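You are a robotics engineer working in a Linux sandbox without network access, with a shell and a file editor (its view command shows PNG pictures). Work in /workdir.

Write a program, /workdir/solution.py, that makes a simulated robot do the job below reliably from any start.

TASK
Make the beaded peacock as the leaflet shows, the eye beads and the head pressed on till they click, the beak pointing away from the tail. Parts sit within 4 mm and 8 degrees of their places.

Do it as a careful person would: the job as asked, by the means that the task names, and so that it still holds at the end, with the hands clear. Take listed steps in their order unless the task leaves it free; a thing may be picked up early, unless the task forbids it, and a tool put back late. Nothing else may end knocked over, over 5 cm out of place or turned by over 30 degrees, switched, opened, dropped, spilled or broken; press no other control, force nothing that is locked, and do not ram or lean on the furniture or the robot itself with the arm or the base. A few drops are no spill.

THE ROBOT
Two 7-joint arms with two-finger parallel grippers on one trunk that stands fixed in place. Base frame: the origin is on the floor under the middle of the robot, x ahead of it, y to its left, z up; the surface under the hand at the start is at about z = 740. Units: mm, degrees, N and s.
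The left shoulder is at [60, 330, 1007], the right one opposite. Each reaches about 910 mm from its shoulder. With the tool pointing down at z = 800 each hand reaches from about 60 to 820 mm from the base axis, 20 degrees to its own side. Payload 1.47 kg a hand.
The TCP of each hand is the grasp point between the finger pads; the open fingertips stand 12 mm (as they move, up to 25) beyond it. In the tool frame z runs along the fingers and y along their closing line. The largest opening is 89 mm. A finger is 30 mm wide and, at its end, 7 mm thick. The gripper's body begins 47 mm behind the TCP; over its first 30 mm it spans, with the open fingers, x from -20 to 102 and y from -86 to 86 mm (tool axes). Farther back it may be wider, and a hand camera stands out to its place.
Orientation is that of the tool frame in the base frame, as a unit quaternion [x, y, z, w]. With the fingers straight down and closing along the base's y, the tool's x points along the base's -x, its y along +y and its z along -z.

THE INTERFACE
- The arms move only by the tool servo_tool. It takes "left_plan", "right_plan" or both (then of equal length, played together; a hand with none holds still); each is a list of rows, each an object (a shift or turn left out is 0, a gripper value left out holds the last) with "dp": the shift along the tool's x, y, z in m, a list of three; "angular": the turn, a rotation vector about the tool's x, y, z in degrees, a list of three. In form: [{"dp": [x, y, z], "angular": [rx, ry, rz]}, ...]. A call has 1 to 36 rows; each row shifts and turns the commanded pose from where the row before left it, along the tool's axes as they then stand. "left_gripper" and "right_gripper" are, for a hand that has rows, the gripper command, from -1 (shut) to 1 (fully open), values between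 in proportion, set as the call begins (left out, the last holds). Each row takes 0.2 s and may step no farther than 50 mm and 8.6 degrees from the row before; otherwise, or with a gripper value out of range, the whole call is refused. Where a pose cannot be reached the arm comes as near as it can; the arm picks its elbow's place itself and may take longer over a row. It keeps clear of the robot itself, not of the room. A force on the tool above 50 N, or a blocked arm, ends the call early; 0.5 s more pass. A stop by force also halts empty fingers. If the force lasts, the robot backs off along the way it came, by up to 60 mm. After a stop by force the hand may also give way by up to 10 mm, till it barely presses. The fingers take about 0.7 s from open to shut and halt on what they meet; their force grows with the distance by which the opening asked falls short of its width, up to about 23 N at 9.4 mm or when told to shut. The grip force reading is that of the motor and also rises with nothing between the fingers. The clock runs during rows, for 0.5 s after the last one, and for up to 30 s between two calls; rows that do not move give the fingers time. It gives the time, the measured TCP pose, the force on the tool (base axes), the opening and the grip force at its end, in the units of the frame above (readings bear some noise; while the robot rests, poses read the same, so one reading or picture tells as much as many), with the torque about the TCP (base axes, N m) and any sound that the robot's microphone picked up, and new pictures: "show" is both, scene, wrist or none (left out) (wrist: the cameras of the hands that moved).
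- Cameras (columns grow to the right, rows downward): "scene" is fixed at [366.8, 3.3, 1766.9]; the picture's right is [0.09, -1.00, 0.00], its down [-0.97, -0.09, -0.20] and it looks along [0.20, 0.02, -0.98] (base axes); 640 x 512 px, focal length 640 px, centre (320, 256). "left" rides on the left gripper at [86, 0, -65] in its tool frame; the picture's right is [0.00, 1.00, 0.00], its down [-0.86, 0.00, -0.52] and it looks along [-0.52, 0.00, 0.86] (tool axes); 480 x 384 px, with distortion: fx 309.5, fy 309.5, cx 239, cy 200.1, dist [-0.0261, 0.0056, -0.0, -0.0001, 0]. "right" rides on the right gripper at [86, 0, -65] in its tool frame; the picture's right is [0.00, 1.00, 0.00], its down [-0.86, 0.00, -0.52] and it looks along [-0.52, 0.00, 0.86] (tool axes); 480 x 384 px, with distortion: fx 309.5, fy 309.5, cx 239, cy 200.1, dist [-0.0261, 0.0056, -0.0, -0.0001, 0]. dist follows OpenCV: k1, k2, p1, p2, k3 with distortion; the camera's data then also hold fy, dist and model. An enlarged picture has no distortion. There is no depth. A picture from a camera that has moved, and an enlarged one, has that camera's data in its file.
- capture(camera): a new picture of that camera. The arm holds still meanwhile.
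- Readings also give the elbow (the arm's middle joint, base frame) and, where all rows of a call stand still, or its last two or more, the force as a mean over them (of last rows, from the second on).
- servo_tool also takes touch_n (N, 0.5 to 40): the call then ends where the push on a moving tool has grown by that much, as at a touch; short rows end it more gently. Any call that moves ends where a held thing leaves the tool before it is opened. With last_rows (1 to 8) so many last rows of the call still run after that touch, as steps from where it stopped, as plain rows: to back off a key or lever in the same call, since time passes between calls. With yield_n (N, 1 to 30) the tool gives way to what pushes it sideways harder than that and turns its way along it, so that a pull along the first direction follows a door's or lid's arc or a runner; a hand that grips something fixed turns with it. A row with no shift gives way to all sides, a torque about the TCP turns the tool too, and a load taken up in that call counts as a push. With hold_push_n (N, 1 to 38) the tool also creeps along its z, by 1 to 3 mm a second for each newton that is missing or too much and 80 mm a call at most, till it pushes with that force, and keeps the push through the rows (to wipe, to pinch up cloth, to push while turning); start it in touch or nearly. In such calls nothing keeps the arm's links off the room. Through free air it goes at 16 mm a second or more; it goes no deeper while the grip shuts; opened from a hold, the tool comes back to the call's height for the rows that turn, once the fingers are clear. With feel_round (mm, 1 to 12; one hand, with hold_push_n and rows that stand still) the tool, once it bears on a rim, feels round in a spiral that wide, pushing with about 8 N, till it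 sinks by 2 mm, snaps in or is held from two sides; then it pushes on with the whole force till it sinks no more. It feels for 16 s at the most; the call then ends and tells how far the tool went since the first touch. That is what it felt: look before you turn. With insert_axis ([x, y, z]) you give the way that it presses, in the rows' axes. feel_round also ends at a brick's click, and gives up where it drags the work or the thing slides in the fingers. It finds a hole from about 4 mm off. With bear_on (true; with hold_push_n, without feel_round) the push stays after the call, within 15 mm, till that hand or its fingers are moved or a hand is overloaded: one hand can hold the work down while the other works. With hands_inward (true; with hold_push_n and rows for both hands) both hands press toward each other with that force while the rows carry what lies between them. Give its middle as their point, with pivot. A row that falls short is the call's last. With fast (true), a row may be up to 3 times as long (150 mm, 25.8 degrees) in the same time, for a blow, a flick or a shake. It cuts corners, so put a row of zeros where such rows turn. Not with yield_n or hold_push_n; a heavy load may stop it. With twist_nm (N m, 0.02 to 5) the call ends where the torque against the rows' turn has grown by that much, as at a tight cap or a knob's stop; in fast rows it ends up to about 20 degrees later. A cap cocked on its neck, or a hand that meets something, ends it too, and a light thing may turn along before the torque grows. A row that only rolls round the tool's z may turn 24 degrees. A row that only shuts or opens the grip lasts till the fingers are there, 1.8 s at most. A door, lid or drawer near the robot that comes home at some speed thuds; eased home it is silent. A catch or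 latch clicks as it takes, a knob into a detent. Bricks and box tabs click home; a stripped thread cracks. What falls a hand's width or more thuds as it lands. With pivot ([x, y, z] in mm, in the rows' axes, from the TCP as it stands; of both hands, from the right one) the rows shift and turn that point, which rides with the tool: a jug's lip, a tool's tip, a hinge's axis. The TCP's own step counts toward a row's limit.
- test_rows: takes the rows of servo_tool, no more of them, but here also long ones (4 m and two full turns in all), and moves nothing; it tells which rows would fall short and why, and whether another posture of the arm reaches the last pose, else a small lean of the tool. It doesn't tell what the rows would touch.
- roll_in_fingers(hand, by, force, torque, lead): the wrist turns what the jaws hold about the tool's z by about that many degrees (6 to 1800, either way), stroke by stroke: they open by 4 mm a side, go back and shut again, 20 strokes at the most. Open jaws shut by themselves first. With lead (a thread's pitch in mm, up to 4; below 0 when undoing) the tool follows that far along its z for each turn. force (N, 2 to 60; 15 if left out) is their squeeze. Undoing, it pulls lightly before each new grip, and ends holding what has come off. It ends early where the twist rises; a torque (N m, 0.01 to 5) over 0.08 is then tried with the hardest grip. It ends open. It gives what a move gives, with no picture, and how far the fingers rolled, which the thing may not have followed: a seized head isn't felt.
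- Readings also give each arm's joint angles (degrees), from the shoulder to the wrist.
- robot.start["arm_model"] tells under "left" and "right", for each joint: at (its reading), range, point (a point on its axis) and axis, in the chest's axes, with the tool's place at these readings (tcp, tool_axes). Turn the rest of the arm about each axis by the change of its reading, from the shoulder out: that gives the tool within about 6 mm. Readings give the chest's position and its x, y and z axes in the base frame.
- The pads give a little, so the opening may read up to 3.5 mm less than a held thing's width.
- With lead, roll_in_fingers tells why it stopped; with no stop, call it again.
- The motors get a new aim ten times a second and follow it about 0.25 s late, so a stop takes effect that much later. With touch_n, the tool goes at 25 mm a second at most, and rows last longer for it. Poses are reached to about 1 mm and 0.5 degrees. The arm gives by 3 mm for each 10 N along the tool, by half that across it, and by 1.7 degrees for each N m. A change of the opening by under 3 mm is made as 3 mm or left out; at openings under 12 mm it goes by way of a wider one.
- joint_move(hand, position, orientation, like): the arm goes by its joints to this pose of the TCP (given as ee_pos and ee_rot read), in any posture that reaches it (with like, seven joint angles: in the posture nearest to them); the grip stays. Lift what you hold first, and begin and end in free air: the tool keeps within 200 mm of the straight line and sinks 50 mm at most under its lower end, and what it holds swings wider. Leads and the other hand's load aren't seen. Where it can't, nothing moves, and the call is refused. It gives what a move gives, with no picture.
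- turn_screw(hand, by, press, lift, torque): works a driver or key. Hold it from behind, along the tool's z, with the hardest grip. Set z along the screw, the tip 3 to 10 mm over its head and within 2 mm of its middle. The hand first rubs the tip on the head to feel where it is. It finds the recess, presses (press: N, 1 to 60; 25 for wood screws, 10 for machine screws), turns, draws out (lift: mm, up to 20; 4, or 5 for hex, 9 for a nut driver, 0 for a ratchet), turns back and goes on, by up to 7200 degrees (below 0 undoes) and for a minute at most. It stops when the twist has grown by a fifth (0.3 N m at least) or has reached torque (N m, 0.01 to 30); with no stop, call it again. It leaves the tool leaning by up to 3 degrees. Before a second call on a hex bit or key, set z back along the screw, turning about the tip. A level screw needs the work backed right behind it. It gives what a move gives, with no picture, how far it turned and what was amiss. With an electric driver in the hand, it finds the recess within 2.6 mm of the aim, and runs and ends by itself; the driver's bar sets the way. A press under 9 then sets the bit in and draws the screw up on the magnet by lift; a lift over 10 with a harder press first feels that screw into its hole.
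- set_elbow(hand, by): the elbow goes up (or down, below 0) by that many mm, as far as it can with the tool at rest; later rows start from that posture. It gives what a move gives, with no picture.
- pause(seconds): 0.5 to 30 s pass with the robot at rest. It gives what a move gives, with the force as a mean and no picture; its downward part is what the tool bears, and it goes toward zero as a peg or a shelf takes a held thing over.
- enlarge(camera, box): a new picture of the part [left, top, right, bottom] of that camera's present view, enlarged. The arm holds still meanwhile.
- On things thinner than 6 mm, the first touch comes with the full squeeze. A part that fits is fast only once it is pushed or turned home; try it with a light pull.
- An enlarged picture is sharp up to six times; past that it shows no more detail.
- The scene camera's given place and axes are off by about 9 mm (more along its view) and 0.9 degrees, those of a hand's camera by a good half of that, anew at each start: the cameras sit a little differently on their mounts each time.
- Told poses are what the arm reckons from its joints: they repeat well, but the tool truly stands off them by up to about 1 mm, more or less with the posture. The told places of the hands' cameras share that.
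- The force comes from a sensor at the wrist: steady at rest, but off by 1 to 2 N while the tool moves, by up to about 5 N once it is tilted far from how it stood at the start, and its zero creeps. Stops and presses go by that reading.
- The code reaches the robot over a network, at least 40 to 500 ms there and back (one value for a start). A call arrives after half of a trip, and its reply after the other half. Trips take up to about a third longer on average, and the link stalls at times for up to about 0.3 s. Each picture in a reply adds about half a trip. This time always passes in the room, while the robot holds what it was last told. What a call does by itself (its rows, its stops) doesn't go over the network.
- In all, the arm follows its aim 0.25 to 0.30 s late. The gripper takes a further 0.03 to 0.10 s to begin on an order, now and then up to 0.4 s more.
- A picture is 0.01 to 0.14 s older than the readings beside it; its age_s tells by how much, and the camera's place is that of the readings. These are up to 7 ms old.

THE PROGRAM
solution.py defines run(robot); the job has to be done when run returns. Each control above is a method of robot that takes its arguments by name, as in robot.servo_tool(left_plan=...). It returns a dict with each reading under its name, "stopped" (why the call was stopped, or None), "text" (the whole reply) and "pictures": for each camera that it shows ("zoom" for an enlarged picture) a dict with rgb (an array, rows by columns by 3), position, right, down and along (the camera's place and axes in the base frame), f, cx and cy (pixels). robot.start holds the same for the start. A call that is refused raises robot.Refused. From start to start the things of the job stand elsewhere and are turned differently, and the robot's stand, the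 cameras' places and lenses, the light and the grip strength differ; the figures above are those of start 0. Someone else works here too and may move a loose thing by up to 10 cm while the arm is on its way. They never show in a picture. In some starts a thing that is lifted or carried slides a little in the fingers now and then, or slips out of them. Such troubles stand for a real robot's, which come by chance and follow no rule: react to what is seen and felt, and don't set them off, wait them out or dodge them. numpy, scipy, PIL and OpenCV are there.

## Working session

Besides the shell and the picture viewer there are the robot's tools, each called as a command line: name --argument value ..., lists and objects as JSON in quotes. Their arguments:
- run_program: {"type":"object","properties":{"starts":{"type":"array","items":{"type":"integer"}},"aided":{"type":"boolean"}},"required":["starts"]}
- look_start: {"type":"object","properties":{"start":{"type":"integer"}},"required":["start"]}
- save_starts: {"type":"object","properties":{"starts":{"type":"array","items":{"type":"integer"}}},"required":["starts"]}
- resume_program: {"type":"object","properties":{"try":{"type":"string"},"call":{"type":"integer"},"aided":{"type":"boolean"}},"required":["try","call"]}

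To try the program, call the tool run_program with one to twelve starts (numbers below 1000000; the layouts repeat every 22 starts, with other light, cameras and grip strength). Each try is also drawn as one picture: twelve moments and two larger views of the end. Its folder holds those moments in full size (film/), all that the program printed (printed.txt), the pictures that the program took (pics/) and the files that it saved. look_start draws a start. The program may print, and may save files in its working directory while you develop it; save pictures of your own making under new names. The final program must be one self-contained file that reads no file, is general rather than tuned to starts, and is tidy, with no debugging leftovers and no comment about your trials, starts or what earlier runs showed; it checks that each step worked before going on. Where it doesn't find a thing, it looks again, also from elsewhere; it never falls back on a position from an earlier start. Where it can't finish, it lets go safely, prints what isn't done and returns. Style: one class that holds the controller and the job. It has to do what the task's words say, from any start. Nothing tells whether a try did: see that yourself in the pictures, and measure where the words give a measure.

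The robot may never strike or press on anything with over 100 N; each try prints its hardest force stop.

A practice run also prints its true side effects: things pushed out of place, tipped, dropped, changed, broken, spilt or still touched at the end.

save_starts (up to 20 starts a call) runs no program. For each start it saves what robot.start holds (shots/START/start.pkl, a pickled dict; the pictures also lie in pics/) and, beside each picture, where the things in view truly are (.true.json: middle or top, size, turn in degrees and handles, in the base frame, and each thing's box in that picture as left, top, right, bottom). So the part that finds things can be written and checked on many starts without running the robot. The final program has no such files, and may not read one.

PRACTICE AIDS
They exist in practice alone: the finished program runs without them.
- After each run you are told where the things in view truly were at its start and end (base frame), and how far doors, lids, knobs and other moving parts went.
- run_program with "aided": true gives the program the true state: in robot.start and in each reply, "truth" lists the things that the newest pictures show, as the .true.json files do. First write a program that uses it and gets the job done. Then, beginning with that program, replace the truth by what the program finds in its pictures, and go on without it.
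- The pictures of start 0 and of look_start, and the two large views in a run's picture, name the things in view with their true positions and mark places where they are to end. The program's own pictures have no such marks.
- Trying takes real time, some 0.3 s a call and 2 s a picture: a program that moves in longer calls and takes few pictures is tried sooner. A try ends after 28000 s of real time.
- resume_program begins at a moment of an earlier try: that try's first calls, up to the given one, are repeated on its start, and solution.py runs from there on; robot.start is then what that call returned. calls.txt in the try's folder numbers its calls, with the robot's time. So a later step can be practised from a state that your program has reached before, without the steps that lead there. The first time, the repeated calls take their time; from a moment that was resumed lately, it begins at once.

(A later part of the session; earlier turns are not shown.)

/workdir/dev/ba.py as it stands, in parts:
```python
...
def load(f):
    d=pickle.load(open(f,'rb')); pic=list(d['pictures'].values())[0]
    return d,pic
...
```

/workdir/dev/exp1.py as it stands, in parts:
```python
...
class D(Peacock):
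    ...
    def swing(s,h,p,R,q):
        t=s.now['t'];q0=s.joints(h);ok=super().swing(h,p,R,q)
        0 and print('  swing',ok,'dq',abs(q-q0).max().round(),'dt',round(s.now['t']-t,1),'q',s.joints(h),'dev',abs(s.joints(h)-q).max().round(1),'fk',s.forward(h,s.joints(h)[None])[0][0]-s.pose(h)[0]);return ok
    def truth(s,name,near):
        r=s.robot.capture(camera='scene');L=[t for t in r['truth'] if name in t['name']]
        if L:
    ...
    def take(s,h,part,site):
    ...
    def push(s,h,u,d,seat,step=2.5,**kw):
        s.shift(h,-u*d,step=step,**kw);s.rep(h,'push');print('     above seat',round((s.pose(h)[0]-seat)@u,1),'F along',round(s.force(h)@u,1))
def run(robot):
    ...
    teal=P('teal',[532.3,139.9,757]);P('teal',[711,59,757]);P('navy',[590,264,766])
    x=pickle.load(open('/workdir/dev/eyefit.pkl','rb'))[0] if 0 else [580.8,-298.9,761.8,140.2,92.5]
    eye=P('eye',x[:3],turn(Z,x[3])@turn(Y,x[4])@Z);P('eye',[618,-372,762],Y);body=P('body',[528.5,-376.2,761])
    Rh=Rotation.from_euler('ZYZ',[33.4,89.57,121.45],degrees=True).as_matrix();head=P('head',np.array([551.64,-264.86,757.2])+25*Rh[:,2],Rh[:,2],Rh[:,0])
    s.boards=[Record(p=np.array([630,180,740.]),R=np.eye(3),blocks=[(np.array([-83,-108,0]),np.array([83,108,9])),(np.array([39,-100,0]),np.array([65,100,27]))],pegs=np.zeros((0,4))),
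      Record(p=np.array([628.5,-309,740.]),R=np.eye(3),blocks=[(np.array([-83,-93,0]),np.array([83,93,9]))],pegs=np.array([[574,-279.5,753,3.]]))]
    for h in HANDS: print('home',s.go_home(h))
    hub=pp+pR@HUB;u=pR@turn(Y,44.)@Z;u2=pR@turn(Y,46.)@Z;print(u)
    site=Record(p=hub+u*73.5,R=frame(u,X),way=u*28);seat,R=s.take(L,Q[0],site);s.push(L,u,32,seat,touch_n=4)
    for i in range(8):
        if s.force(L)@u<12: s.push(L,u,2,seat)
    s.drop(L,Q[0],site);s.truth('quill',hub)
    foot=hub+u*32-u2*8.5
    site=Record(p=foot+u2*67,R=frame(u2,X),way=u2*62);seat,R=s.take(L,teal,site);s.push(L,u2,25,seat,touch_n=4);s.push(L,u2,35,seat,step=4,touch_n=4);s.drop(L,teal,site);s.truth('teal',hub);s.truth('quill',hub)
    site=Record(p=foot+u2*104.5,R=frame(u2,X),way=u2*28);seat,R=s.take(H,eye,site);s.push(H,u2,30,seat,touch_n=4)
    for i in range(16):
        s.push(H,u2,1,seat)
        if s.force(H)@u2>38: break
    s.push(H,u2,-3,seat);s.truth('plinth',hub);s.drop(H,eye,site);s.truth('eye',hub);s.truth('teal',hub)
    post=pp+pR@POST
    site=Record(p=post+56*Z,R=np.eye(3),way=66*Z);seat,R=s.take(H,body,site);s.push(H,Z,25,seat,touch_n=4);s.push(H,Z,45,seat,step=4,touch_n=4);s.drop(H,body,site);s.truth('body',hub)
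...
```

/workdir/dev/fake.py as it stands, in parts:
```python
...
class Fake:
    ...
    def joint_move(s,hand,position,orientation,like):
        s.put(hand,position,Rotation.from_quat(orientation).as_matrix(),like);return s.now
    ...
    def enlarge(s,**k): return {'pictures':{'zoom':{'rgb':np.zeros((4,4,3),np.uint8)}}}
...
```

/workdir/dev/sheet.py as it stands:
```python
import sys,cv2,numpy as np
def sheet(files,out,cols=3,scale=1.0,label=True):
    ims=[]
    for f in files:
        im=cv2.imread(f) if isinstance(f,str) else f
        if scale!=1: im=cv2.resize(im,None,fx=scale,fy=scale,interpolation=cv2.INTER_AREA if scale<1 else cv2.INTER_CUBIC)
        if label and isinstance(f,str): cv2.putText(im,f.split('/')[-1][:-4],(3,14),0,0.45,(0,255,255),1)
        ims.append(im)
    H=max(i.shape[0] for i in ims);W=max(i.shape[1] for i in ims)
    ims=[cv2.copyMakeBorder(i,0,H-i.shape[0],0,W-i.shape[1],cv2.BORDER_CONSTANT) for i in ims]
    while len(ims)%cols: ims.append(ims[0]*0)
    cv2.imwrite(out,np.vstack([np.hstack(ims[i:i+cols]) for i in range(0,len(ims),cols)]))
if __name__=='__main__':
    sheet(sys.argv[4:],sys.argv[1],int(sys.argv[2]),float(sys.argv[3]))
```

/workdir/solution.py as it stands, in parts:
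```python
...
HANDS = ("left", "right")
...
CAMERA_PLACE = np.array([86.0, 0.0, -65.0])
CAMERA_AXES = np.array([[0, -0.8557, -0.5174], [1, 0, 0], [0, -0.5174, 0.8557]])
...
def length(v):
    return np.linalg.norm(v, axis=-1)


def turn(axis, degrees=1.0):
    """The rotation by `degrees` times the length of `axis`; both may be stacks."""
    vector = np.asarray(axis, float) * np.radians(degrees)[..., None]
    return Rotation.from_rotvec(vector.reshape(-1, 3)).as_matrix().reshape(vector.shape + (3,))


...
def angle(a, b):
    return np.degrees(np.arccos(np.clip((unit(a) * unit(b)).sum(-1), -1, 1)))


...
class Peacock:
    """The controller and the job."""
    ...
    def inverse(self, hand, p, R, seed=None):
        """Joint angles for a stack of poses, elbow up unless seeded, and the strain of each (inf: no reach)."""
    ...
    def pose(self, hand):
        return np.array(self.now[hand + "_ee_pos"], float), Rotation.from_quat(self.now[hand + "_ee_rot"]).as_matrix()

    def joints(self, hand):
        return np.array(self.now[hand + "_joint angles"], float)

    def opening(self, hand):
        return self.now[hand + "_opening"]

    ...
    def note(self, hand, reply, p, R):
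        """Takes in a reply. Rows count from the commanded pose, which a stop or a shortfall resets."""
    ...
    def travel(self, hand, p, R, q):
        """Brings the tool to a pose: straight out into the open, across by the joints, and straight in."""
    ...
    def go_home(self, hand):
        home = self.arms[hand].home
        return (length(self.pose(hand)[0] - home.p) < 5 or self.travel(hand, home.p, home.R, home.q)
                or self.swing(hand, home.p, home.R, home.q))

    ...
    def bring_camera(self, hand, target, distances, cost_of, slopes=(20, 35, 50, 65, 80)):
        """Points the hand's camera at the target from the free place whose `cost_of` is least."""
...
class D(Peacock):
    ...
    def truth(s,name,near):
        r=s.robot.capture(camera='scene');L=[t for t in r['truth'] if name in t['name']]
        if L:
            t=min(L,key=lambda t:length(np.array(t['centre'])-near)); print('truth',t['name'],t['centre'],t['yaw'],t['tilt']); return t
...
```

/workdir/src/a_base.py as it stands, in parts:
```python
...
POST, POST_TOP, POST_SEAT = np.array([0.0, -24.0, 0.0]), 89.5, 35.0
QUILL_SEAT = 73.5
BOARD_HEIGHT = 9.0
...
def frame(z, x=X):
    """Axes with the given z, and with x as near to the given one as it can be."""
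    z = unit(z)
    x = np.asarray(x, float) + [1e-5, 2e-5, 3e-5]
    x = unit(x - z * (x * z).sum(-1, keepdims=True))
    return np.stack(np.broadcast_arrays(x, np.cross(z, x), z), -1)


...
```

```bash
cd /workdir && python3 dev/sheet.py v/s.png 3 1 runs/014_start4/quill_pre.png runs/014_start4/quill_obs.png runs/014_start4/quill_after.png; tail -3 runs/014_start4/calls.txt; cat dev/fake.py; cat dev/meas.py
```

```text
40 77.1 s servo_tool
41 78.7 s servo_tool
42 81.9 s servo_tool
import pickle,numpy as np
from scipy.spatial.transform import Rotation
class Fake:
    class Refused(Exception): pass
    def __init__(s,i):
        s.start=pickle.load(open(f'/workdir/shots/{i}/start.pkl','rb'));s.now=dict(s.start);s.c=None
    def put(s,h,p,R,q):
        s.now=dict(s.now);s.now.update({h+'_ee_pos':list(p),h+'_ee_rot':list(Rotation.from_matrix(R).as_quat()),h+'_joint angles':list(q),'t':s.now['t']+1})
    def joint_move(s,hand,position,orientation,like):
        s.put(hand,position,Rotation.from_quat(orientation).as_matrix(),like);return s.now
    def servo_tool(s,**k):
        for h in('left','right'):
            if h+'_plan' in k:
                p,R=np.array(s.now[h+'_ee_pos']),Rotation.from_quat(s.now[h+'_ee_rot']).as_matrix();q=np.array(s.now[h+'_joint angles'])
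                for r in k[h+'_plan']:
                    p=p+R@np.array(r.get('dp',[0,0,0]))*1000;R=R@Rotation.from_rotvec(np.radians(r.get('angular',[0,0,0]))).as_matrix()
                    q=s.c.inverse(h,p[None],R[None],q)[0][0]
                s.put(h,p,R,q)
                if h+'_gripper' in k: s.now[h+'_opening']=max(44.5*(k[h+'_gripper']+1),18 if k[h+'_gripper']==-1 else 0)
        return s.now
    def enlarge(s,**k): return {'pictures':{'zoom':{'rgb':np.zeros((4,4,3),np.uint8)}}}
    def capture(s,**k): return {'truth':[]}
import sys,glob,pickle; sys.path.insert(0,'dev')
from ba import *
POSES,MOUNT,PTS=pickle.load(open('dev/ba_all.pkl','rb'))
class V:
    def __init__(s,f):
        s.name=f; d,p=load(f); s.p=p; s.c,s.R=POSES[f]; s.f,s.cx,s.cy=p['f'],p['cx'],p['cy']; s.rgb=p['rgb']
        s.img=cv2.GaussianBlur(s.rgb.astype(np.float32),(0,0),0.7)
    def proj(s,P):
        q=(np.asarray(P,float)-s.c)@s.R; return q[...,:2]/q[...,2:]*s.f+[s.cx,s.cy]
    def ray(s,uv): return s.R@np.r_[(np.array(uv,float)-[s.cx,s.cy])/s.f,1]
    def rect(s,o,ex,ey,xr,yr,k=8):
        X,Y=np.meshgrid(np.arange(xr[0],xr[1],1/k),np.arange(yr[1],yr[0],-1/k))
        uv=s.proj(np.array(o)+X[...,None]*np.array(ex)+Y[...,None]*np.array(ey)).astype(np.float32)
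        return cv2.remap(s.rgb,uv[...,0],uv[...,1],cv2.INTER_CUBIC)[...,::-1].copy()
def ring(c,a,r,n=48):
    a=U(a);e=U(np.cross(a,[0.3,0.5,0.81]));f=np.cross(a,e);t=np.arange(n)*2*np.pi/n
    return np.asarray(c,float)+r*(np.cos(t)[:,None]*e+np.sin(t)[:,None]*f)
def samples(v,P,pieces,curves,step=5):
    uv=v.proj(P);out=[];hulls=[]
    for idx in pieces:
        h=cv2.convexHull(uv[idx].astype(np.float32),returnPoints=False)[:,0];hulls.append(idx[h])
    for k,h in enumerate(hulls+[c for c in curves]):
        i,j=h,np.roll(h,-1);L=np.linalg.norm(uv[j]-uv[i],axis=1);cum=np.r_[0,np.cumsum(L)]
        s=np.arange(step/2,cum[-1],step);e=np.searchsorted(cum,s,side='right')-1;t=(s-cum[e])/L[e]
        d=(uv[j]-uv[i])[e]/L[e,None];n=np.c_[d[:,1],-d[:,0]];p=uv[i[e]]*(1-t[:,None])+uv[j[e]]*t[:,None]
        ok=np.ones(len(s),bool)
        if k<len(hulls):
            for m,g in enumerate(hulls):
                if m!=k and (np.linalg.norm(P[g].mean(0)-v.c)<np.linalg.norm(P[h].mean(0)-v.c) or ALLIN):
                    poly=uv[g].astype(np.float32); ok&=np.array([cv2.pointPolygonTest(poly,(float(a),float(b)),True)<-1.5 for a,b in p])
        ok&=(p>6).all(1)&(p<np.array(v.rgb.shape[1::-1])-6).all(1)
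        out.append((i[e][ok],j[e][ok],t[ok],n[ok],p[ok]))
    return [np.concatenate(a) for a in zip(*out)]
ALLIN=True
def edges(v,p,n,r):
    s=np.arange(-r-1,r+1.01,0.5);q=(p[:,None]+s[None,:,None]*n[:,None]).astype(np.float32)
    c=cv2.remap(v.img,q[...,0],q[...,1],cv2.INTER_CUBIC,borderMode=cv2.BORDER_REPLICATE)
    g=np.linalg.norm(c[:,2:]-c[:,:-2],axis=2);s=s[1:-1]
    k=np.argmax((g*np.exp(-0.5*(s/r)**2))[:,1:-1],1)+1;i=np.arange(len(p));a,b,c_=g[i,k-1],g[i,k],g[i,k+1]
    return s[k]+0.5*np.clip(0.5*(a-c_)/np.minimum(a-2*b+c_,-1e-6),-1,1),(b>5)&(b>=a)&(b>=c_)
def fit(views,model,x,radii=(12,8,6,4,3,2,2),free=None,shift=True,sd=None):
    x=np.array(x,float);n=len(x);free=list(range(n)) if free is None else free;sh=np.zeros((len(views),2));x0=x.copy()
    for r in radii:
        S=[]
        for k,v in enumerate(views):
            P,pieces,curves=model(x,v);i,j,t,nn,p=samples(v,P,pieces,curves);o,ok=edges(v,p+sh[k],nn,r)
            S.append((i[ok],j[ok],t[ok,None],nn[ok],(p+sh[k]+o[:,None]*nn)[ok]))
        def res(x):
            return np.concatenate([((lambda uv:(uv[i]*(1-t)+uv[j]*t-q)*nn)(v.proj(model(x,v)[0]))).sum(1) for v,(i,j,t,nn,q) in zip(views,S)])
        Js=np.zeros((sum(len(s[0]) for s in S),2*len(views)));a=0
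        for k,s in enumerate(S): Js[a:a+len(s[0]),2*k:2*k+2]=s[3];a+=len(s[0])
        r0=res(x);J=np.column_stack([(res(x+1e-3*np.eye(n)[k])-r0)/1e-3 for k in free]+[Js]);d=np.zeros(J.shape[1]);r0=r0+Js@sh.ravel()
        pr=np.r_[np.full(len(free),0.3) if sd is None else 1/np.array(sd)[free]**2,np.full(2*len(views),0.5 if shift else 1e6)]
        for it in range(8):
            e=r0+J@d;w=1/(1+(e/max(0.4,r/5))**2)**2 if it else np.ones(len(e))
            d=-np.linalg.solve(J.T@(w[:,None]*J)+np.diag(pr),J.T@(w*r0)+pr*np.r_[(x-x0)[free]*0.05,sh.ravel()])
        x[free]+=d[:len(free)];sh+=d[len(free):].reshape(-1,2)
    print('med',np.median(abs(e)).round(2),'n',len(e),'shift',abs(sh).max().round(1))
    return x,sh
def draw(views,model,x,sh,out,cols=4,k=1):
    from sheet import sheet
    ims=[]
    for v,s in zip(views,sh):
        im=cv2.resize(v.rgb[...,::-1],None,fx=k,fy=k,interpolation=cv2.INTER_CUBIC);p=samples(v,*model(x,v))[4]+s
        for a in p: cv2.circle(im,tuple(np.round(((a+.5)*k-.5)*16).astype(int)),8,(0,0,255),-1,cv2.LINE_AA,4)
        ims.append(im)
    sheet(ims,out,cols)
def stack(pieces,curves):
    P=np.vstack(pieces+curves);o=np.cumsum([0]+[len(a) for a in pieces+curves]);I=[np.arange(a,b) for a,b in zip(o[:-1],o[1:])]
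    return P,I[:len(pieces)],I[len(pieces):]
```

View /workdir/v/s.png

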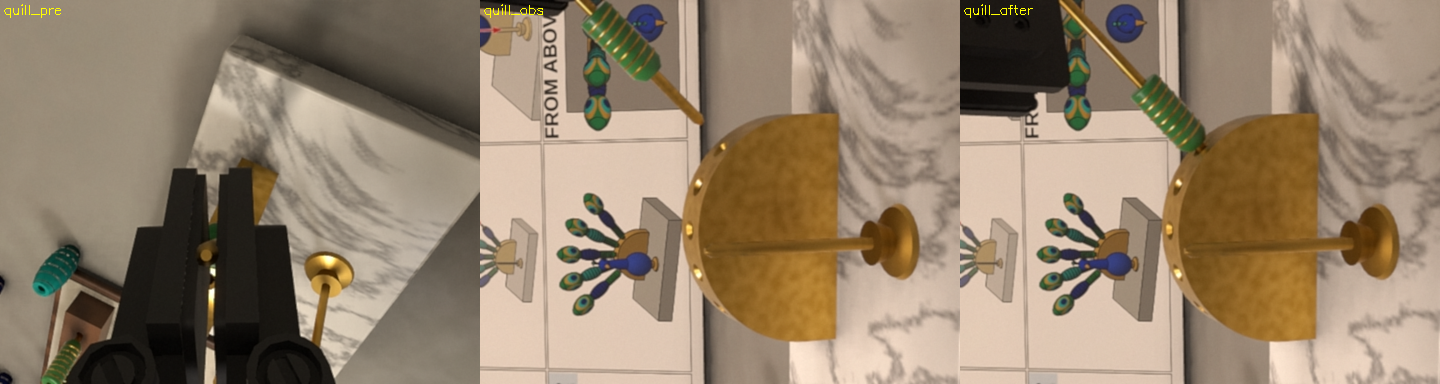

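```bash
cd /workdir && sed -i 's/^QUILL_SEAT = 73.5/QUILL_SEAT = 68.6/' src/a_base.py && python3 - <<'E'
s=open('dev/exp1.py').read()
s=s.replace("""        t=s.now['t'];q0=s.joints(h);ok=super().swing(h,p,R,q)
        0 and print(""","""        t=s.now['t'];q0=s.joints(h)
        try: r=s.robot.joint_move(hand=h,position=p.tolist(),like=q.tolist(),orientation=Rotation.from_matrix(R).as_quat().tolist());ok=s.note(h,r,p,R)
        except s.robot.Refused as e: print('REFUSED',e,'from',s.pose(h)[0],q0,'to',p,q);ok=False
        ok or print(""")
s=s.replace("site=Record(p=hub+u*73.5,R=frame(u,X),way=u*28);seat,R=s.take(L,Q[0],site);s.push(L,u,32,seat,touch_n=4)\n    for i in range(8):","site=Record(p=hub+u*68.6,R=frame(u,X),way=u*33);seat,R=s.take(L,Q[0],site);s.push(L,u,37,seat,touch_n=4)\n    for i in range(2):")
s=s.replace("foot=hub+u*32-u2*8.5","foot=hub+u*32-u2*13.4")
open('dev/exp1.py','w').write(s)
E
cat src/[a-e]_*.py dev/exp1.py > solution.py; cat runs/014_start4/calls.txt | head -5
```

```text
1 4.3 s joint_move
2 8.4 s joint_move
3 13.0 s servo_tool
4 15.2 s joint_move
5 16.2 s servo_tool
```

run_program --starts '[4]' --aided true

```text
start 4: the program ran to its end; ended at 241 s after 148 calls; force stops 0; side effects: none; picture: runs/015_start4/film.png
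truly, at the start (base frame, mm): peacock plinth middle [593.0, -47.0, 785.0], turned -90.0 degrees; quill middle [682.0, 265.0, 799.0], turned 90.0 degrees; large navy silk bead middle [590.0, 264.0, 766.0], turned 90.0 degrees; quill middle [682.0, 223.0, 799.0], turned 90.0 degrees; large teal silk bead middle [533.0, 140.0, 757.0], turned -40.0 degrees; quill middle [682.0, 181.0, 799.0], turned 90.0 degrees; large navy silk bead middle [750.0, 254.0, 757.0], turned -38.0 degrees; quill middle [682.0, 139.0, 799.0], turned 90.0 degrees; large teal silk bead middle [711.0, 59.0, 757.0], turned -35.0 degrees; quill middle [682.0, 97.0, 799.0], turned 90.0 degrees; large navy silk bead middle [765.0, 127.0, 757.0], turned -65.0 degrees; lapis body bead middle [529.0, -376.0, 761.0], turned -147.0 degrees; eye bead middle [740.0, -261.0, 753.0], turned -128.0 degrees; eye bead middle [702.0, -358.0, 762.0], turned 9.0 degrees; eye bead middle [749.0, -353.0, 753.0], turned -84.0 degrees; eye bead middle [581.0, -299.0, 762.0], turned 59.0 degrees
truly, at the end (base frame, mm): peacock plinth middle [593.0, -47.0, 785.0], turned -90.0 degrees; large navy silk bead middle [590.0, 264.0, 766.0], turned 90.0 degrees; large teal silk bead middle [620.0, -109.0, 839.0], turned -60.0 degrees; quill middle [620.0, -95.0, 826.0], turned 35.0 degrees; large teal silk bead middle [711.0, 59.0, 757.0], turned -35.0 degrees; large navy silk bead middle [765.0, 127.0, 757.0], turned -65.0 degrees; lapis body bead middle [569.0, -47.0, 797.0], turned -145.0 degrees; eye bead middle [740.0, -261.0, 753.0], turned -128.0 degrees; eye bead middle [701.0, -358.0, 762.0], turned 9.0 degrees; eye bead middle [749.0, -353.0, 753.0], turned -84.0 degrees; eye bead middle [621.0, -137.0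, 866.0], turned 111.0 degrees; eye bead middle [618.0, -372.0, 762.0], turned 12.0 degrees; peacock head middle [564.0, -47.0, 849.0], turned -89.0 degrees; quill board middle [630.0, 180.0, 753.0], turned -90.0 degrees; peacock leaflet middle [912.0, -2.0, 873.0], turned -87.0 degrees; eye bead board middle [630.0, -310.0, 748.0], turned -90.0 degrees
watch True
pre right [558.3 -63.2 858.8] F [ 3.3 -0.5 -0.2] T [-0.02, -0.01, 0.5] open 16.3 27.6   t 212.5
push right [558.5 -64.4 845.5] F [ 2.4 -0.9  0.8] T [0.0, -0.01, 0.48] open 16.3 27.4 stopped in row 8 (right hand): the force  t 215.6
     above seat 11.5 F along 0.8
push right [558.5 -64.3 845.4] F [ 1.1 -2.7  2.7] T [0.02, -0.01, 0.49] open 16.3 27.8   t 216.5
     above seat 11.4 F along 2.7
push right [558.6 -64.3 845.3] F [ 0.5 -3.2  4.4] T [0.06, -0.03, 0.51] open 16.3 27.8   t 217.7
     above seat 11.3 F along 4.4
push right [558.6 -64.3 845.1] F [-0.2 -3.7  6.3] T [0.07, -0.01, 0.52] open 16.3 27.8   t 218.7
     above seat 11.1 F along 6.3
push right [558.6 -64.1 844.5] F [-1.1 -4.3  8.3] T [0.03, 0.01, 0.52] open 16.3 28.3   t 219.7
     above seat 10.5 F along 8.3
push right [558.6 -64.1 844.5] F [-1.4 -4.2  8.4] T [0.08, -0.02, 0.51] open 16.3 28.1   t 220.6
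     above seat 10.5 F along 8.4
push right [558.8 -64.2 843.6] F [-1.1 -4.5  8.9] T [0.06, 0.0, 0.57] open 16.3 28.1   t 221.6
     above seat 9.6 F along 8.9
push right [558.6 -64.3 843. ] F [-1.4 -4.6  9. ] T [0.06, 0.0, 0.56] open 16.3 27.8   t 222.6
     above seat 9.0 F along 9.0
push right [558.5 -64.4 840.4] F [-0.2 -3.4  5.2] T [0.06, -0.01, 0.5] open 16.3 28.2   t 223.6
     above seat 6.4 F along 5.2
push right [558.3 -64.2 839.4] F [-1.1 -4.3  7.3] T [0.06, -0.01, 0.53] open 16.3 28.1   t 224.6
     above seat 5.4 F along 7.3
push right [558.3 -64.2 839.3] F [-1.4 -4.4  7.5] T [0.11, -0.03, 0.52] open 16.3 27.7   t 225.5
     above seat 5.3 F along 7.5
push right [558.3 -64.2 838.9] F [-1.9 -4.9  8.9] T [0.1, -0.03, 0.52] open 16.3 27.8   t 226.5
     above seat 4.9 F along 8.9
push right [558.3 -64.3 838.6] F [-2.5 -5.3 10.5] T [0.13, -0.04, 0.54] open 16.3 28.3   t 227.5
     above seat 4.6 F along 10.5
push right [558.3 -64.3 838.4] F [-3.1 -5.3 11.4] T [0.14, -0.04, 0.5] open 16.3 27.8   t 228.5
     above seat 4.4 F along 11.4
push right [558.3 -64.6 834.2] F [-0.7 -4.2  6.8] T [0.12, -0.05, 0.54] open 16.3 28.1  {'heard': 'snap'} t 229.5
     above seat 0.2 F along 6.8
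push right [558.3 -64.6 834.2] F [-1.2 -4.7  8.1] T [0.16, -0.06, 0.55] open 16.3 28.1   t 230.5
     above seat 0.2 F along 8.1
push right [558.3 -64.6 834.1] F [-1.8 -5.1 10.2] T [0.17, -0.05, 0.57] open 16.3 27.9   t 231.5
     above seat 0.1 F along 10.2
[{'name': 'peacock head', 'centre': [564.0, -47.0, 849.0], 'size': [19.0, 35.0, 62.0], 'yaw': -89.0, 'tilt': 0, 'foot_top_z': [818.0, 880.0]}]
```

```bash
cd /workdir && cat runs/015_start4/printed.txt | cut -c1-200 | head -120
```

```text
home True
home True
[ 0.  -0.7  0.7]
plan quill 0.8 a in tool [ 0.7  0.  -0.7]
down left [671.1 183.6 834.6] F [ 0.3 -0.1 -0.1] T [0.0, 0.04, 0.0] open 13.4 0.1   t 18.7
shut left [671.  183.6 834.5] F [0.5 0.2 0.1] T [0.01, 0.03, 0.0] open 3.8 25.3   t 20.5
lift left [670.8 183.5 884.4] F [ 0.  -0.1 -0.5] T [0.0, 0.0, 0.0] open 3.8 25.9   t 22.1
place 0.007844532145942268 [ 0.3  0.  -1. ]
watch True
pre left [ 613.8 -136.   882.6] F [ 0.2 -0.2 -0.1] T [0.02, 0.03, 0.01] open 3.8 25.5   t 39.7
push left [ 614.4 -113.1  858.3] F [ 1.7 -0.9  0.3] T [-0.02, -0.06, -0.08] open 3.8 25.5 stopped in row 15 (left hand): the force  t 44.7
     above seat -0.0 F along 0.8
push left [ 614.1 -113.1  858.3] F [ 2.5 -2.   2.4] T [0.0, -0.05, -0.08] open 3.8 25.2   t 45.7
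     above seat -0.0 F along 3.1
push left [ 614.  -113.   858.4] F [ 2.2 -2.7  3.6] T [0.0, -0.05, -0.08] open 3.8 25.5   t 46.6
     above seat -0.0 F along 4.5
truth quill [618.0, -95.0, 826.0] 32.0 45
plan teal 2.0 a in tool [ 0.7  0.  -0.7]
down left [525.  141.3 776. ] F [0.  0.2 0.1] T [-0.02, 0.02, -0.01] open 28.2 0.1   t 71.4
shut left [525.  141.3 776.2] F [0.  0.2 0.3] T [-0.02, 0.01, -0.02] open 18.2 27.8   t 73.2
lift left [524.7 141.5 825.2] F [0.  0.4 0. ] T [-0.05, 0.02, -0.04] open 18.2 27.9   t 74.8
place 0.5372588528403173 [ 0.5  0.2 -0.9]
watch True
pre left [ 613.1 -162.2  897.1] F [ 0.2 -0.3  0.1] T [0.03, 0.04, 0.03] open 18.2 28.1   t 89.0
push left [ 613.9 -144.3  880.4] F [ 0.5 -0.2  1. ] T [0.06, 0.09, 0.05] open 18.2 28.1   t 92.5
     above seat 37.0 F along 0.8
push left [ 613.4 -119.6  856.6] F [ 0.5 -0.1  0.9] T [0.1, 0.04, 0.05] open 18.2 27.9   t 95.0
     above seat 2.7 F along 0.7
truth large teal silk bead [619.0, -109.0, 839.0] -67.0 46
truth quill [619.0, -95.0, 826.0] 34.0 46
plan eye 2.1 a in tool [-1.  0.  0.]
down right [ 582.7 -300.7  778.2] F [ 0.1 -0.1  0.4] T [0.01, 0.0, 0.01] open 38.1 0.1   t 110.6
shut right [ 582.4 -300.7  777.8] F [-0.1 -0.2  0.3] T [0.03, -0.01, 0.02] open 26.2 27.3   t 112.4
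lift right [ 582.3 -300.1  827.9] F [ 0.1  0.3 -0.3] T [-0.05, -0.01, 0.02] open 26.2 28.2   t 114.0
place 0.464862675574634 [ 0.  -0.7 -0.7]
watch True
pre right [ 618.4 -141.4  891.8] F [-1.   0.4  0.7] T [0.07, -0.11, 0.11] open 26.2 28.0   t 123.0
push right [ 618.8 -124.2  874.8] F [-1.2 -0.1  2.2] T [0.05, -0.1, 0.12] open 26.2 28.4 stopped in row 12 (right hand): the forc  t 127.1
     above seat 3.4 F along 1.6
push right [ 619.2 -124.1  874.8] F [-1.2 -1.7  3.4] T [0.0, -0.06, 0.14] open 26.2 27.4   t 128.1
     above seat 3.4 F along 3.6
push right [ 618.8 -124.1  874.7] F [-1.4 -2.1  4.2] T [0.04, -0.09, 0.16] open 26.2 27.7   t 129.0
     above seat 3.3 F along 4.4
push right [ 618.8 -124.   874.6] F [-1.4 -3.6  5.4] T [0.04, -0.06, 0.14] open 26.2 27.2   t 130.0
     above seat 3.1 F along 6.3
push right [ 619.3 -123.9  874.5] F [-2.  -4.7  7.2] T [-0.02, -0.08, 0.18] open 26.2 28.2   t 131.0
     above seat 3.0 F along 8.4
push right [ 619.3 -124.   874.4] F [-1.3 -4.7  7. ] T [-0.03, -0.03, 0.12] open 26.2 28.2   t 131.9
     above seat 3.0 F along 8.2
push right [ 619.5 -123.8  874.1] F [-1.6 -6.   8.5] T [-0.02, -0.07, 0.14] open 26.2 27.7   t 132.9
     above seat 2.7 F along 10.2
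push right [ 619.7 -123.8  873.9] F [-1.6 -6.1  9.1] T [-0.04, -0.07, 0.14] open 26.2 27.8   t 133.9
     above seat 2.5 F along 10.7
push right [ 620.1 -123.7  873.6] F [-1.2 -7.6 10.8] T [-0.11, -0.08, 0.13] open 26.2 27.7   t 134.9
     above seat 2.2 F along 13.0
push right [ 620.3 -123.6  873.6] F [-1.8 -8.6 11.1] T [-0.12, -0.1, 0.15] open 26.2 27.7   t 135.9
     above seat 2.2 F along 13.9
push right [ 620.9 -123.7  873.6] F [-1.8 -9.  12.1] T [-0.13, -0.07, 0.11] open 26.2 28.2   t 136.9
     above seat 2.2 F along 14.9
push right [ 620.7 -122.9  873.2] F [-2.2 -9.6 12.1] T [-0.13, 0.0, 0.16] open 26.2 28.0  {'heard': 'snap'} t 137.8
     above seat 1.4 F along 15.3
push right [ 620.9 -122.9  873.1] F [ -2.4 -10.8  13.5] T [-0.15, 0.0, 0.17] open 26.2 28.2   t 138.8
     above seat 1.3 F along 17.1
push right [ 620.9 -122.9  873.1] F [ -2.6 -10.7  13.6] T [-0.16, -0.03, 0.19] open 26.2 27.9   t 139.8
     above seat 1.3 F along 17.1
push right [ 621.5 -122.6  872.9] F [ -3.  -12.1  15.1] T [-0.17, -0.02, 0.19] open 26.2 27.8   t 140.8
     above seat 1.0 F along 19.2
push right [ 621.8 -122.5  872.7] F [ -2.9 -13.3  16.7] T [-0.25, -0.03, 0.17] open 26.2 27.8   t 141.7
     above seat 0.7 F along 21.2
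push right [ 621.8 -122.5  872.6] F [ -2.8 -13.3  16.8] T [-0.24, -0.03, 0.18] open 26.2 27.8   t 142.7
     above seat 0.7 F along 21.2
push right [ 621.4 -122.6  872.7] F [ -1.8 -10.8  13.5] T [-0.2, -0.11, 0.14] open 26.2 27.9   t 143.8
     above seat 0.8 F along 17.1
truth peacock plinth [593.0, -47.0, 785.0] -90.0 0
truth eye bead [622.0, -137.0, 866.0] 111.0 46
truth large teal silk bead [621.0, -109.0, 839.0] -60.0 46
plan body 1.5 a in tool [ 0.3  0.  -1. ]
down right [ 524.6 -376.6  774.3] F [ 0.2 -0.1  0.6] T [0.01, 0.04, 0.02] open 48.0 0.1   t 166.1
shut right [ 524.8 -376.5  774.5] F [0.  0.2 3. ] T [-0.05, 0.04, 0.01] open 37.1 27.9   t 167.8
lift right [ 524.6 -375.9  824.7] F [ 0.  -0.2 -0.3] T [0.03, 0.01, 0.03] open 37.1 27.9   t 169.3
place 0.30028457748965837 [ 0.3 -0.  -1. ]
watch True
pre right [565.  -45.7 876.2] F [ 0.2  0.1 -0.7] T [-0.01, 0.03, 0.01] open 37.1 27.7   t 177.9
push right [565.1 -46.9 861.1] F [-0.2 -0.1 -0.3] T [-0.04, 0.04, 0.01] open 37.1 27.9 stopped in row 8 (right hand): the force  t 181.1
     above seat 51.6 F along -0.3
push right [564.6 -46.6 846.6] F [ 0.  -0.8 -0.8] T [-0.05, 0.01, 0.01] open 37.1 28.0 stopped in row 6 (right hand): the force  t 183.0
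     above seat 37.1 F along -0.8
truth lapis body bead [569.0, -47.0, 797.0] -145.0 0
plan head 8.0 a in tool [ 1.  0. -0.]
down right [ 565.7 -255.8  776.5] F [0.1 0.  0.4] T [0.0, -0.01, 0.02] open 27.2 0.1   t 199.1
shut right [ 565.8 -255.8  776.7] F [-0.1  0.1  0.4] T [-0.01, -0.03, 0.02] open 16.3 28.0   t 201.1
lift right [ 566.1 -255.8  826.7] F [ 0.1  0.2 -0.3] T [-0.05, 0.01, 0.01] open 16.3 28.3   t 202.6
place 3.9973640148790004 [ 0.5  0.9 -0. ]
watch True
pre right [558.3 -63.2 858.8] F [ 3.3 -0.5 -0.2] T [-0.02, -0.01, 0.5] open 16.3 27.6   t 212.5
push right [558.5 -64.4 845.5] F [ 2.4 -0.9  0.8] T [0.0, -0.01, 0.48] open 16.3 27.4 stopped in row 8 (right hand): the force  t 215.6
     above seat 11.5 F along 0.8
push right [558.5 -64.3 845.4] F [ 1.1 -2.7  2.7] T [0.02, -0.01, 0.49] open 16.3 27.8   t 216.5
     above seat 11.4 F along 2.7
push right [558.6 -64.3 845.3] F [ 0.5 -3.2  4.4] T [0.06, -0.03, 0.51] open 16.3 27.8   t 217.7
     above seat 11.3 F along 4.4
push right [558.6 -64.3 845.1] F [-0.2 -3.7  6.3] T [0.07, -0.01, 0.52] open 16.3 27.8   t 218.7
     above seat 11.1 F along 6.3
push right [558.6 -64.1 844.5] F [-1.1 -4.3  8.3] T [0.03, 0.01, 0.52] open 16.3 28.3   t 219.7
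     above seat 10.5 F along 8.3
push right [558.6 -64.1 844.5] F [-1.4 -4.2  8.4] T [0.08, -0.02, 0.51] open 16.3 28.1   t 220.6
     above seat 10.5 F along 8.4
push right [558.8 -64.2 843.6] F [-1.1 -4.5  8.9] T [0.06, 0.0, 0.57] open 16.3 28.1   t 221.6
     above seat 9.6 F along 8.9
push right [558.6 -64.3 843. ] F [-1.4 -4.6  9. ] T [0.06, 0.0, 0.56] open 16.3 27.8   t 222.6
     above seat 9.0 F along 9.0
push right [558.5 -64.4 840.4] F [-0.2 -3.4  5.2] T [0.06, -0.01, 0.5] open 16.3 28.2   t 223.6
     above seat 6.4 F along 5.2
push right [558.3 -64.2 839.4] F [-1.1 -4.3  7.3] T [0.06, -0.01, 0.53] open 16.3 28.1   t 224.6
     above seat 5.4 F along 7.3
push right [558.3 -64.2 839.3] F [-1.4 -4.4  7.5] T [0.11, -0.03, 0.52] open 16.3 27.7   t 225.5
     above seat 5.3 F along 7.5
push right [558.3 -64.2 838.9] F [-1.9 -4.9  8.9] T [0.1, -0.03, 0.52] open 16.3 27.8   t 226.5
     above seat 4.9 F along 8.9
push right [558.3 -64.3 838.6] F [-2.5 -5.3 10.5] T [0.13, -0.04, 0.54] open 16.3 28.3   t 227.5
```

```bash
cd /workdir && R=runs/015_start4; python3 dev/sheet.py v/s.png 4 0.8 $R/teal_pre.png $R/teal_obs.png $R/teal_after.png $R/eye_pre.png $R/eye_obs.png $R/eye_after.png $R/body_pre.png $R/body_obs.png $R/body_after.png $R/head_pre.png $R/head_obs.png $R/head_after.png
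```

```text
(no output)
```

View /workdir/v/s.png

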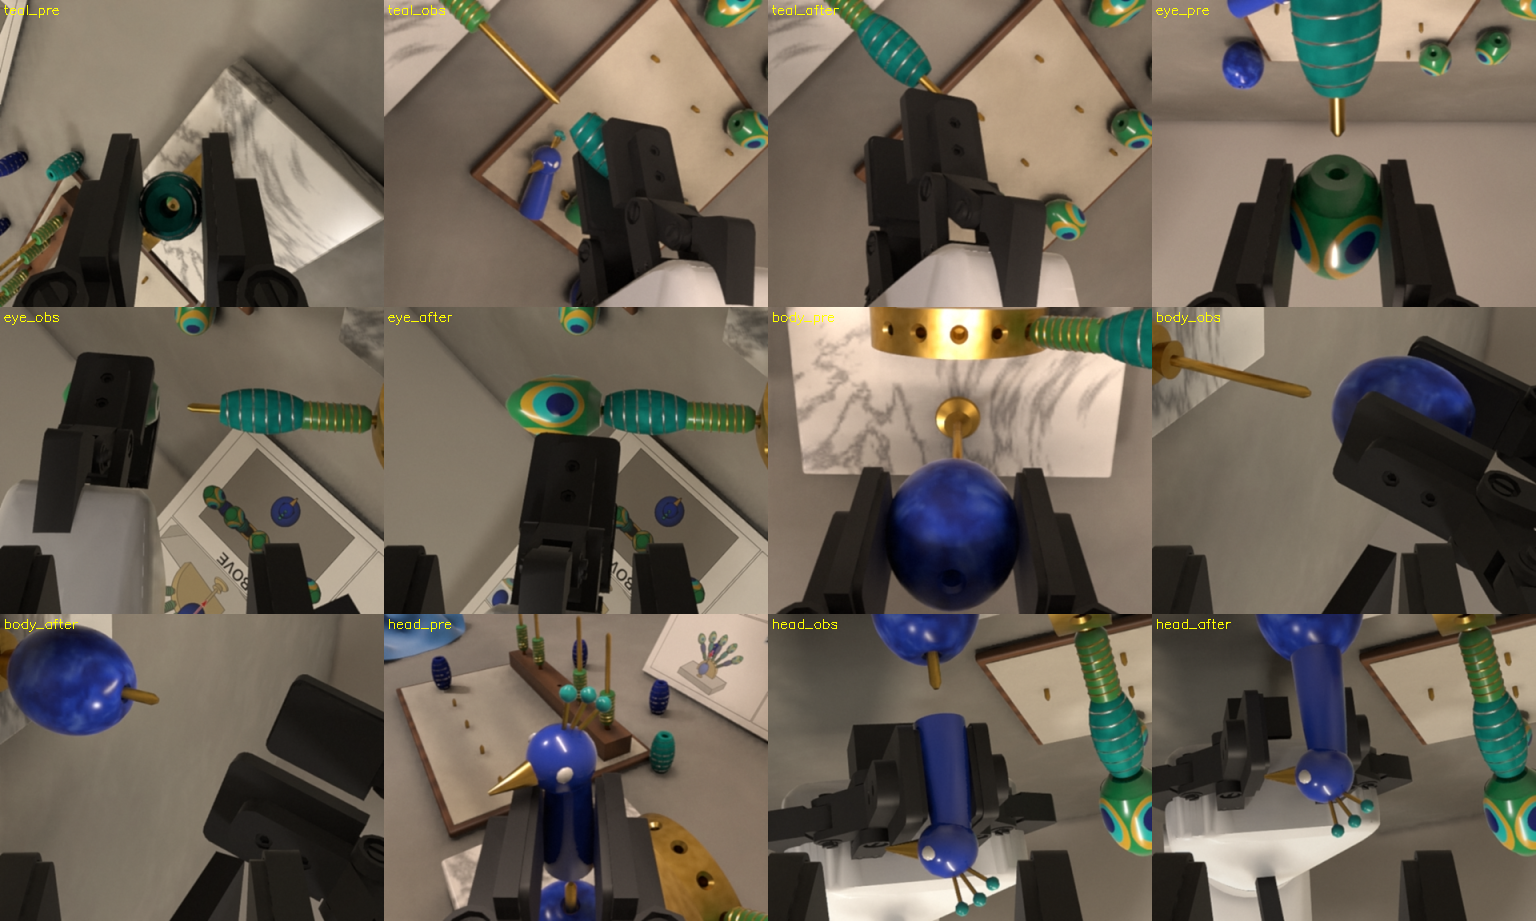

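```bash
cd /workdir
stat -c '%y %n' runs/015_start4/solution.py runs/015_start4/quill_pre.png runs/015_start4/head_after.png runs/015_start4/film.png; python3 dev/sheet.py v/s.png 6 0.42 $(for i in $(seq 0 21); do ls shots/$i/pics/*scene.png; done)
```

```text
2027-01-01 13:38:53.223120037 +0000 runs/015_start4/solution.py
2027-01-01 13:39:31.144358710 +0000 runs/015_start4/quill_pre.png
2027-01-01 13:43:13.416369336 +0000 runs/015_start4/head_after.png
1970-01-01 00:00:00.000000000 +0000 runs/015_start4/film.png
```

View /workdir/v/s.png

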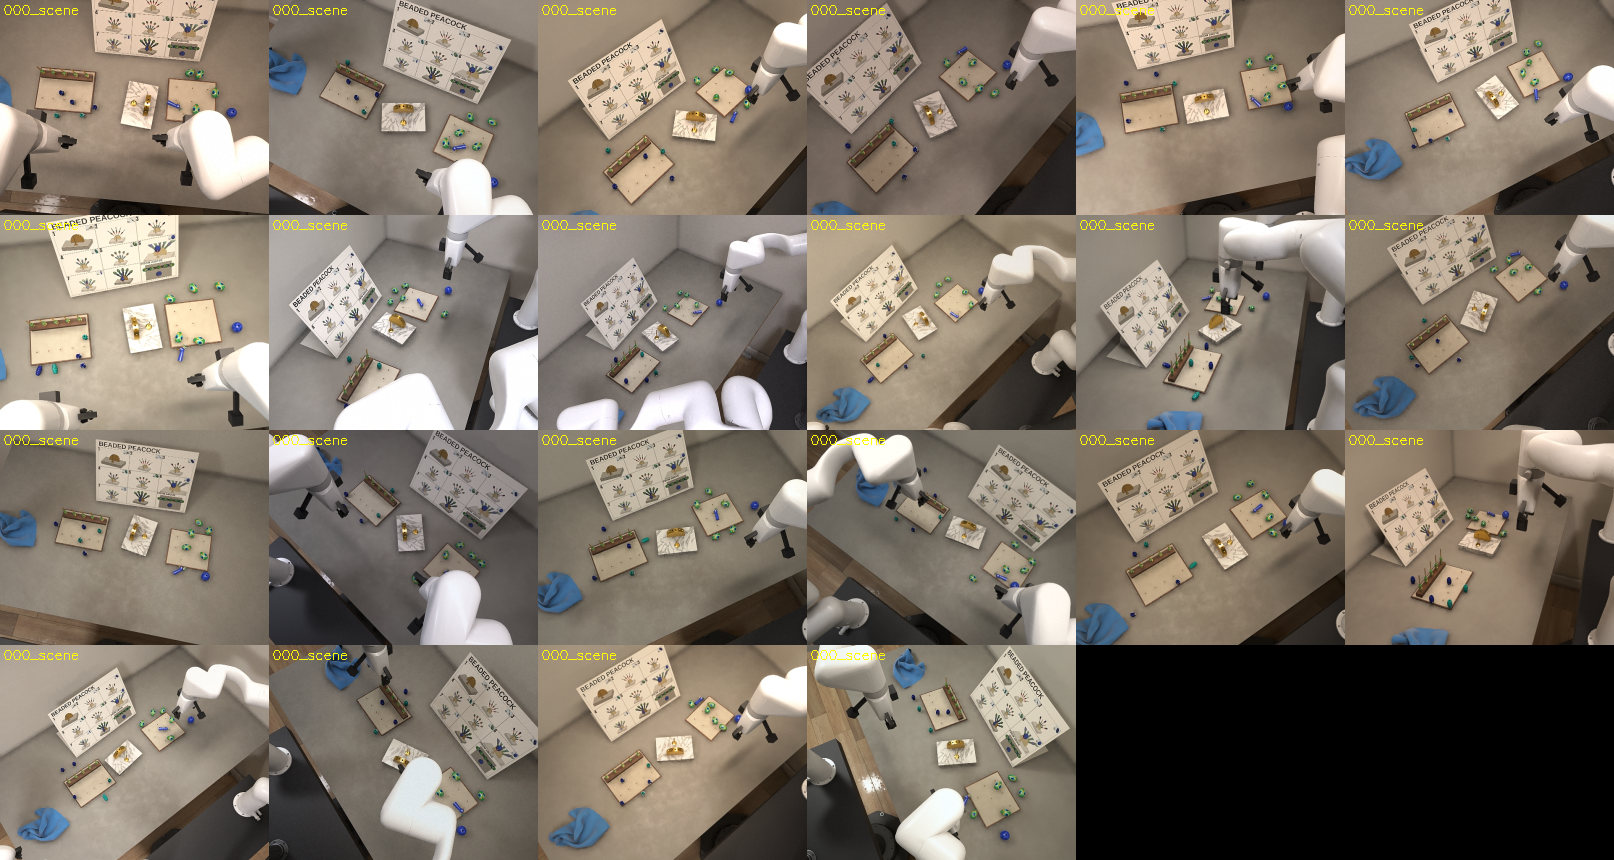

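```bash
cd /workdir && python3 - <<'E'
import pickle
d=pickle.load(open('runs/015_start4/eye_obs.pkl','rb'))
p=d['pictures']['zoom'];print({k:(v if k!='rgb' else v.shape) for k,v in p.items()});print([k for k in d.keys()])
E
cat dev/m2.py; cat > dev/collect.py <<'E'

import pickle,time
def run(robot):
    s=Peacock(robot);views=[];truth=[]
    def look(h,box=(0,0,480,384)):
        r=robot.enlarge(camera=h,box=list(box));z=r['pictures']['zoom'];truth.append(r.get('truth'))
        views.append(dict(hand=h,rgb=z['rgb'],f=z['f'],cx=z['cx'],cy=z['cy'],hands={k:(*s.pose(k),s.opening(k)) for k in HANDS},q={k:s.joints(k) for k in HANDS}))
    s.boards=[Record(p=np.array([620,0,740.]),R=np.eye(3),blocks=[(np.array([-170,-480,0]),np.array([170,500,110]))],pegs=np.zeros((0,4)))]
    for h in HANDS: s.go_home(h)
    for h,side in zip(HANDS,(1,-1)):
        for eye,target in (((610,330,1040),(610,330,740)),((410,270,1020),(600,270,740)),((610,90,1040),(610,90,740))):
            eye,target=np.array(eye)*[1,side,1.],np.array(target)*[1,side,1.]
            R=frame(target-eye,-Y)@CAMERA_AXES.T;p=eye-R@CAMERA_PLACE;q,st=s.inverse(h,p[None],R[None])
            ok=s.travel(h,p,R,q[0]);ok or print('fail',h,eye,st);look(h)
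        T=np.array([t for L in truth+[robot.start['truth']] for t in L or [] if 'plinth' in t['name']][0]['centre'])-15*Z
        for az in (180,60,-60):
            way=turn(Z,float(az*side))@turn(Y,38.)@Z
            ok=s.bring_camera(h,T,(270,320),lambda e:angle(e-T,way)/10+length(e-T)/200,slopes=(50,65));ok or print('fail cal',h,az);look(h,(70,56,410,328))
        s.go_home(h)
    pickle.dump(dict(views=views,truth=truth+[robot.start['truth']],start={k:v for k,v in robot.start.items() if k!='pictures'}),open('survey.pkl','wb'))
E
cat src/[a-e]_*.py dev/collect.py > solution.py
```

```text
{'position': array([358.3,  14.2, 974.2]), 'right': array([ 0.0295,  0.6246, -0.7805]), 'down': array([0.5249, 0.6548, 0.5438]), 'along': array([ 0.8507, -0.4257, -0.3084]), 'f': 925.4, 'cx': 236.9, 'cy': 192.1, 'age_s': 0.027, 'rgb': (384, 480, 3)}
['stopped', 'text', 't', 'left_ee_pos', 'left_ee_rot', 'left_wrist_force', 'left_ft_torque', 'left_opening', 'left_gripper_force', 'left_joint angles', 'left_elbow', 'right_ee_pos', 'right_ee_rot', 'right_wrist_force', 'right_ft_torque', 'right_opening', 'right_gripper_force', 'right_joint angles', 'right_elbow', "right joints allow a turn about the tool's z of", 'chest position', 'chest axes', 'truth', 'pictures', '2.99 times; it has an f, cx and cy of its own']
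import sys; sys.path.insert(0,'dev')
from meas import *
import meas
names='x y yaw L W top R zc hy th ang rc py rp ptop rfoot zfoot rcup zcup rtip tipl dz rb'.split()
x0=[593,-47,-90,170,116,765.5,42,776,25,16,21,3.7,-25,2,830,12,767,7,775,1.2,1.5,0,2.3]
def model(x,v):
    X,Y,yaw,L,W,top,R,zc,hy,th,ang,rc,py,rp,ptop,rfoot,zfoot,rcup,zcup,rtip,tipl,dz,rb=x
    Rz=Rot.from_euler('z',yaw,degrees=True).as_matrix();o=np.array([X,Y,0]);cam=(v.c-o)@Rz
    box=np.array([[a*L/2,b*W/2,z] for a in(-1,1) for b in(-1,1) for z in(741,top-0.4)])
    t=np.radians(np.linspace(0,180,40));arc=np.c_[R*np.cos(t),zc+R*np.sin(t)];arc=np.vstack([[R,top],arc,[-R,top]])
    hub=np.array([[a,hy+b*th/2,z] for a,z in arc for b in(-1,1)])
    post=np.vstack([ring([0,py,ptop],[0,0,1],rtip,24),ring([0,py,ptop-tipl],[0,0,1],rp,24),ring([0,py,zcup],[0,0,1],rp,24)])
    foot=np.vstack([ring([0,py,top],[0,0,1],rfoot),ring([0,py,zfoot],[0,0,1],rfoot)])
    cur=[ring([0,py,zcup],[0,0,1],rcup)]
    for k in range(-2,3):
        a=np.radians(ang*k);u=np.array([np.sin(a),0,np.cos(a)]);c=np.array([0,hy,zc])+u*(R-0.1)
        if U(cam-c)@u>0.55: cur.append(ring(c,u,rc,24))
    if MODE==0: P,p,c=stack([box],[])
    else: P,p,c=stack([hub,post,foot],cur)
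    return P@Rz.T+o,p,c
vs=[V(f) for f in sorted(glob.glob('runs/004_start4/p??[bc].pkl'))]
MODE=0;x,sh=fit([v for v in vs if 'b.' in v.name],model,x0,free=[0,1,2,3,4,5],radii=(5,3,2,2));print(dict(zip(names,x.round(2).tolist())))
MODE=1;x,sh=fit(vs,model,x,free=list(range(6,21)),radii=(6,5,4,3,3,2,2));print(dict(zip(names,x.round(2).tolist())))
sel=[i for i,v in enumerate(vs) if 'c.' in v.name][1:]
draw([vs[i] for i in sel],model,x,sh[sel],'v/a.png',2,2)
```

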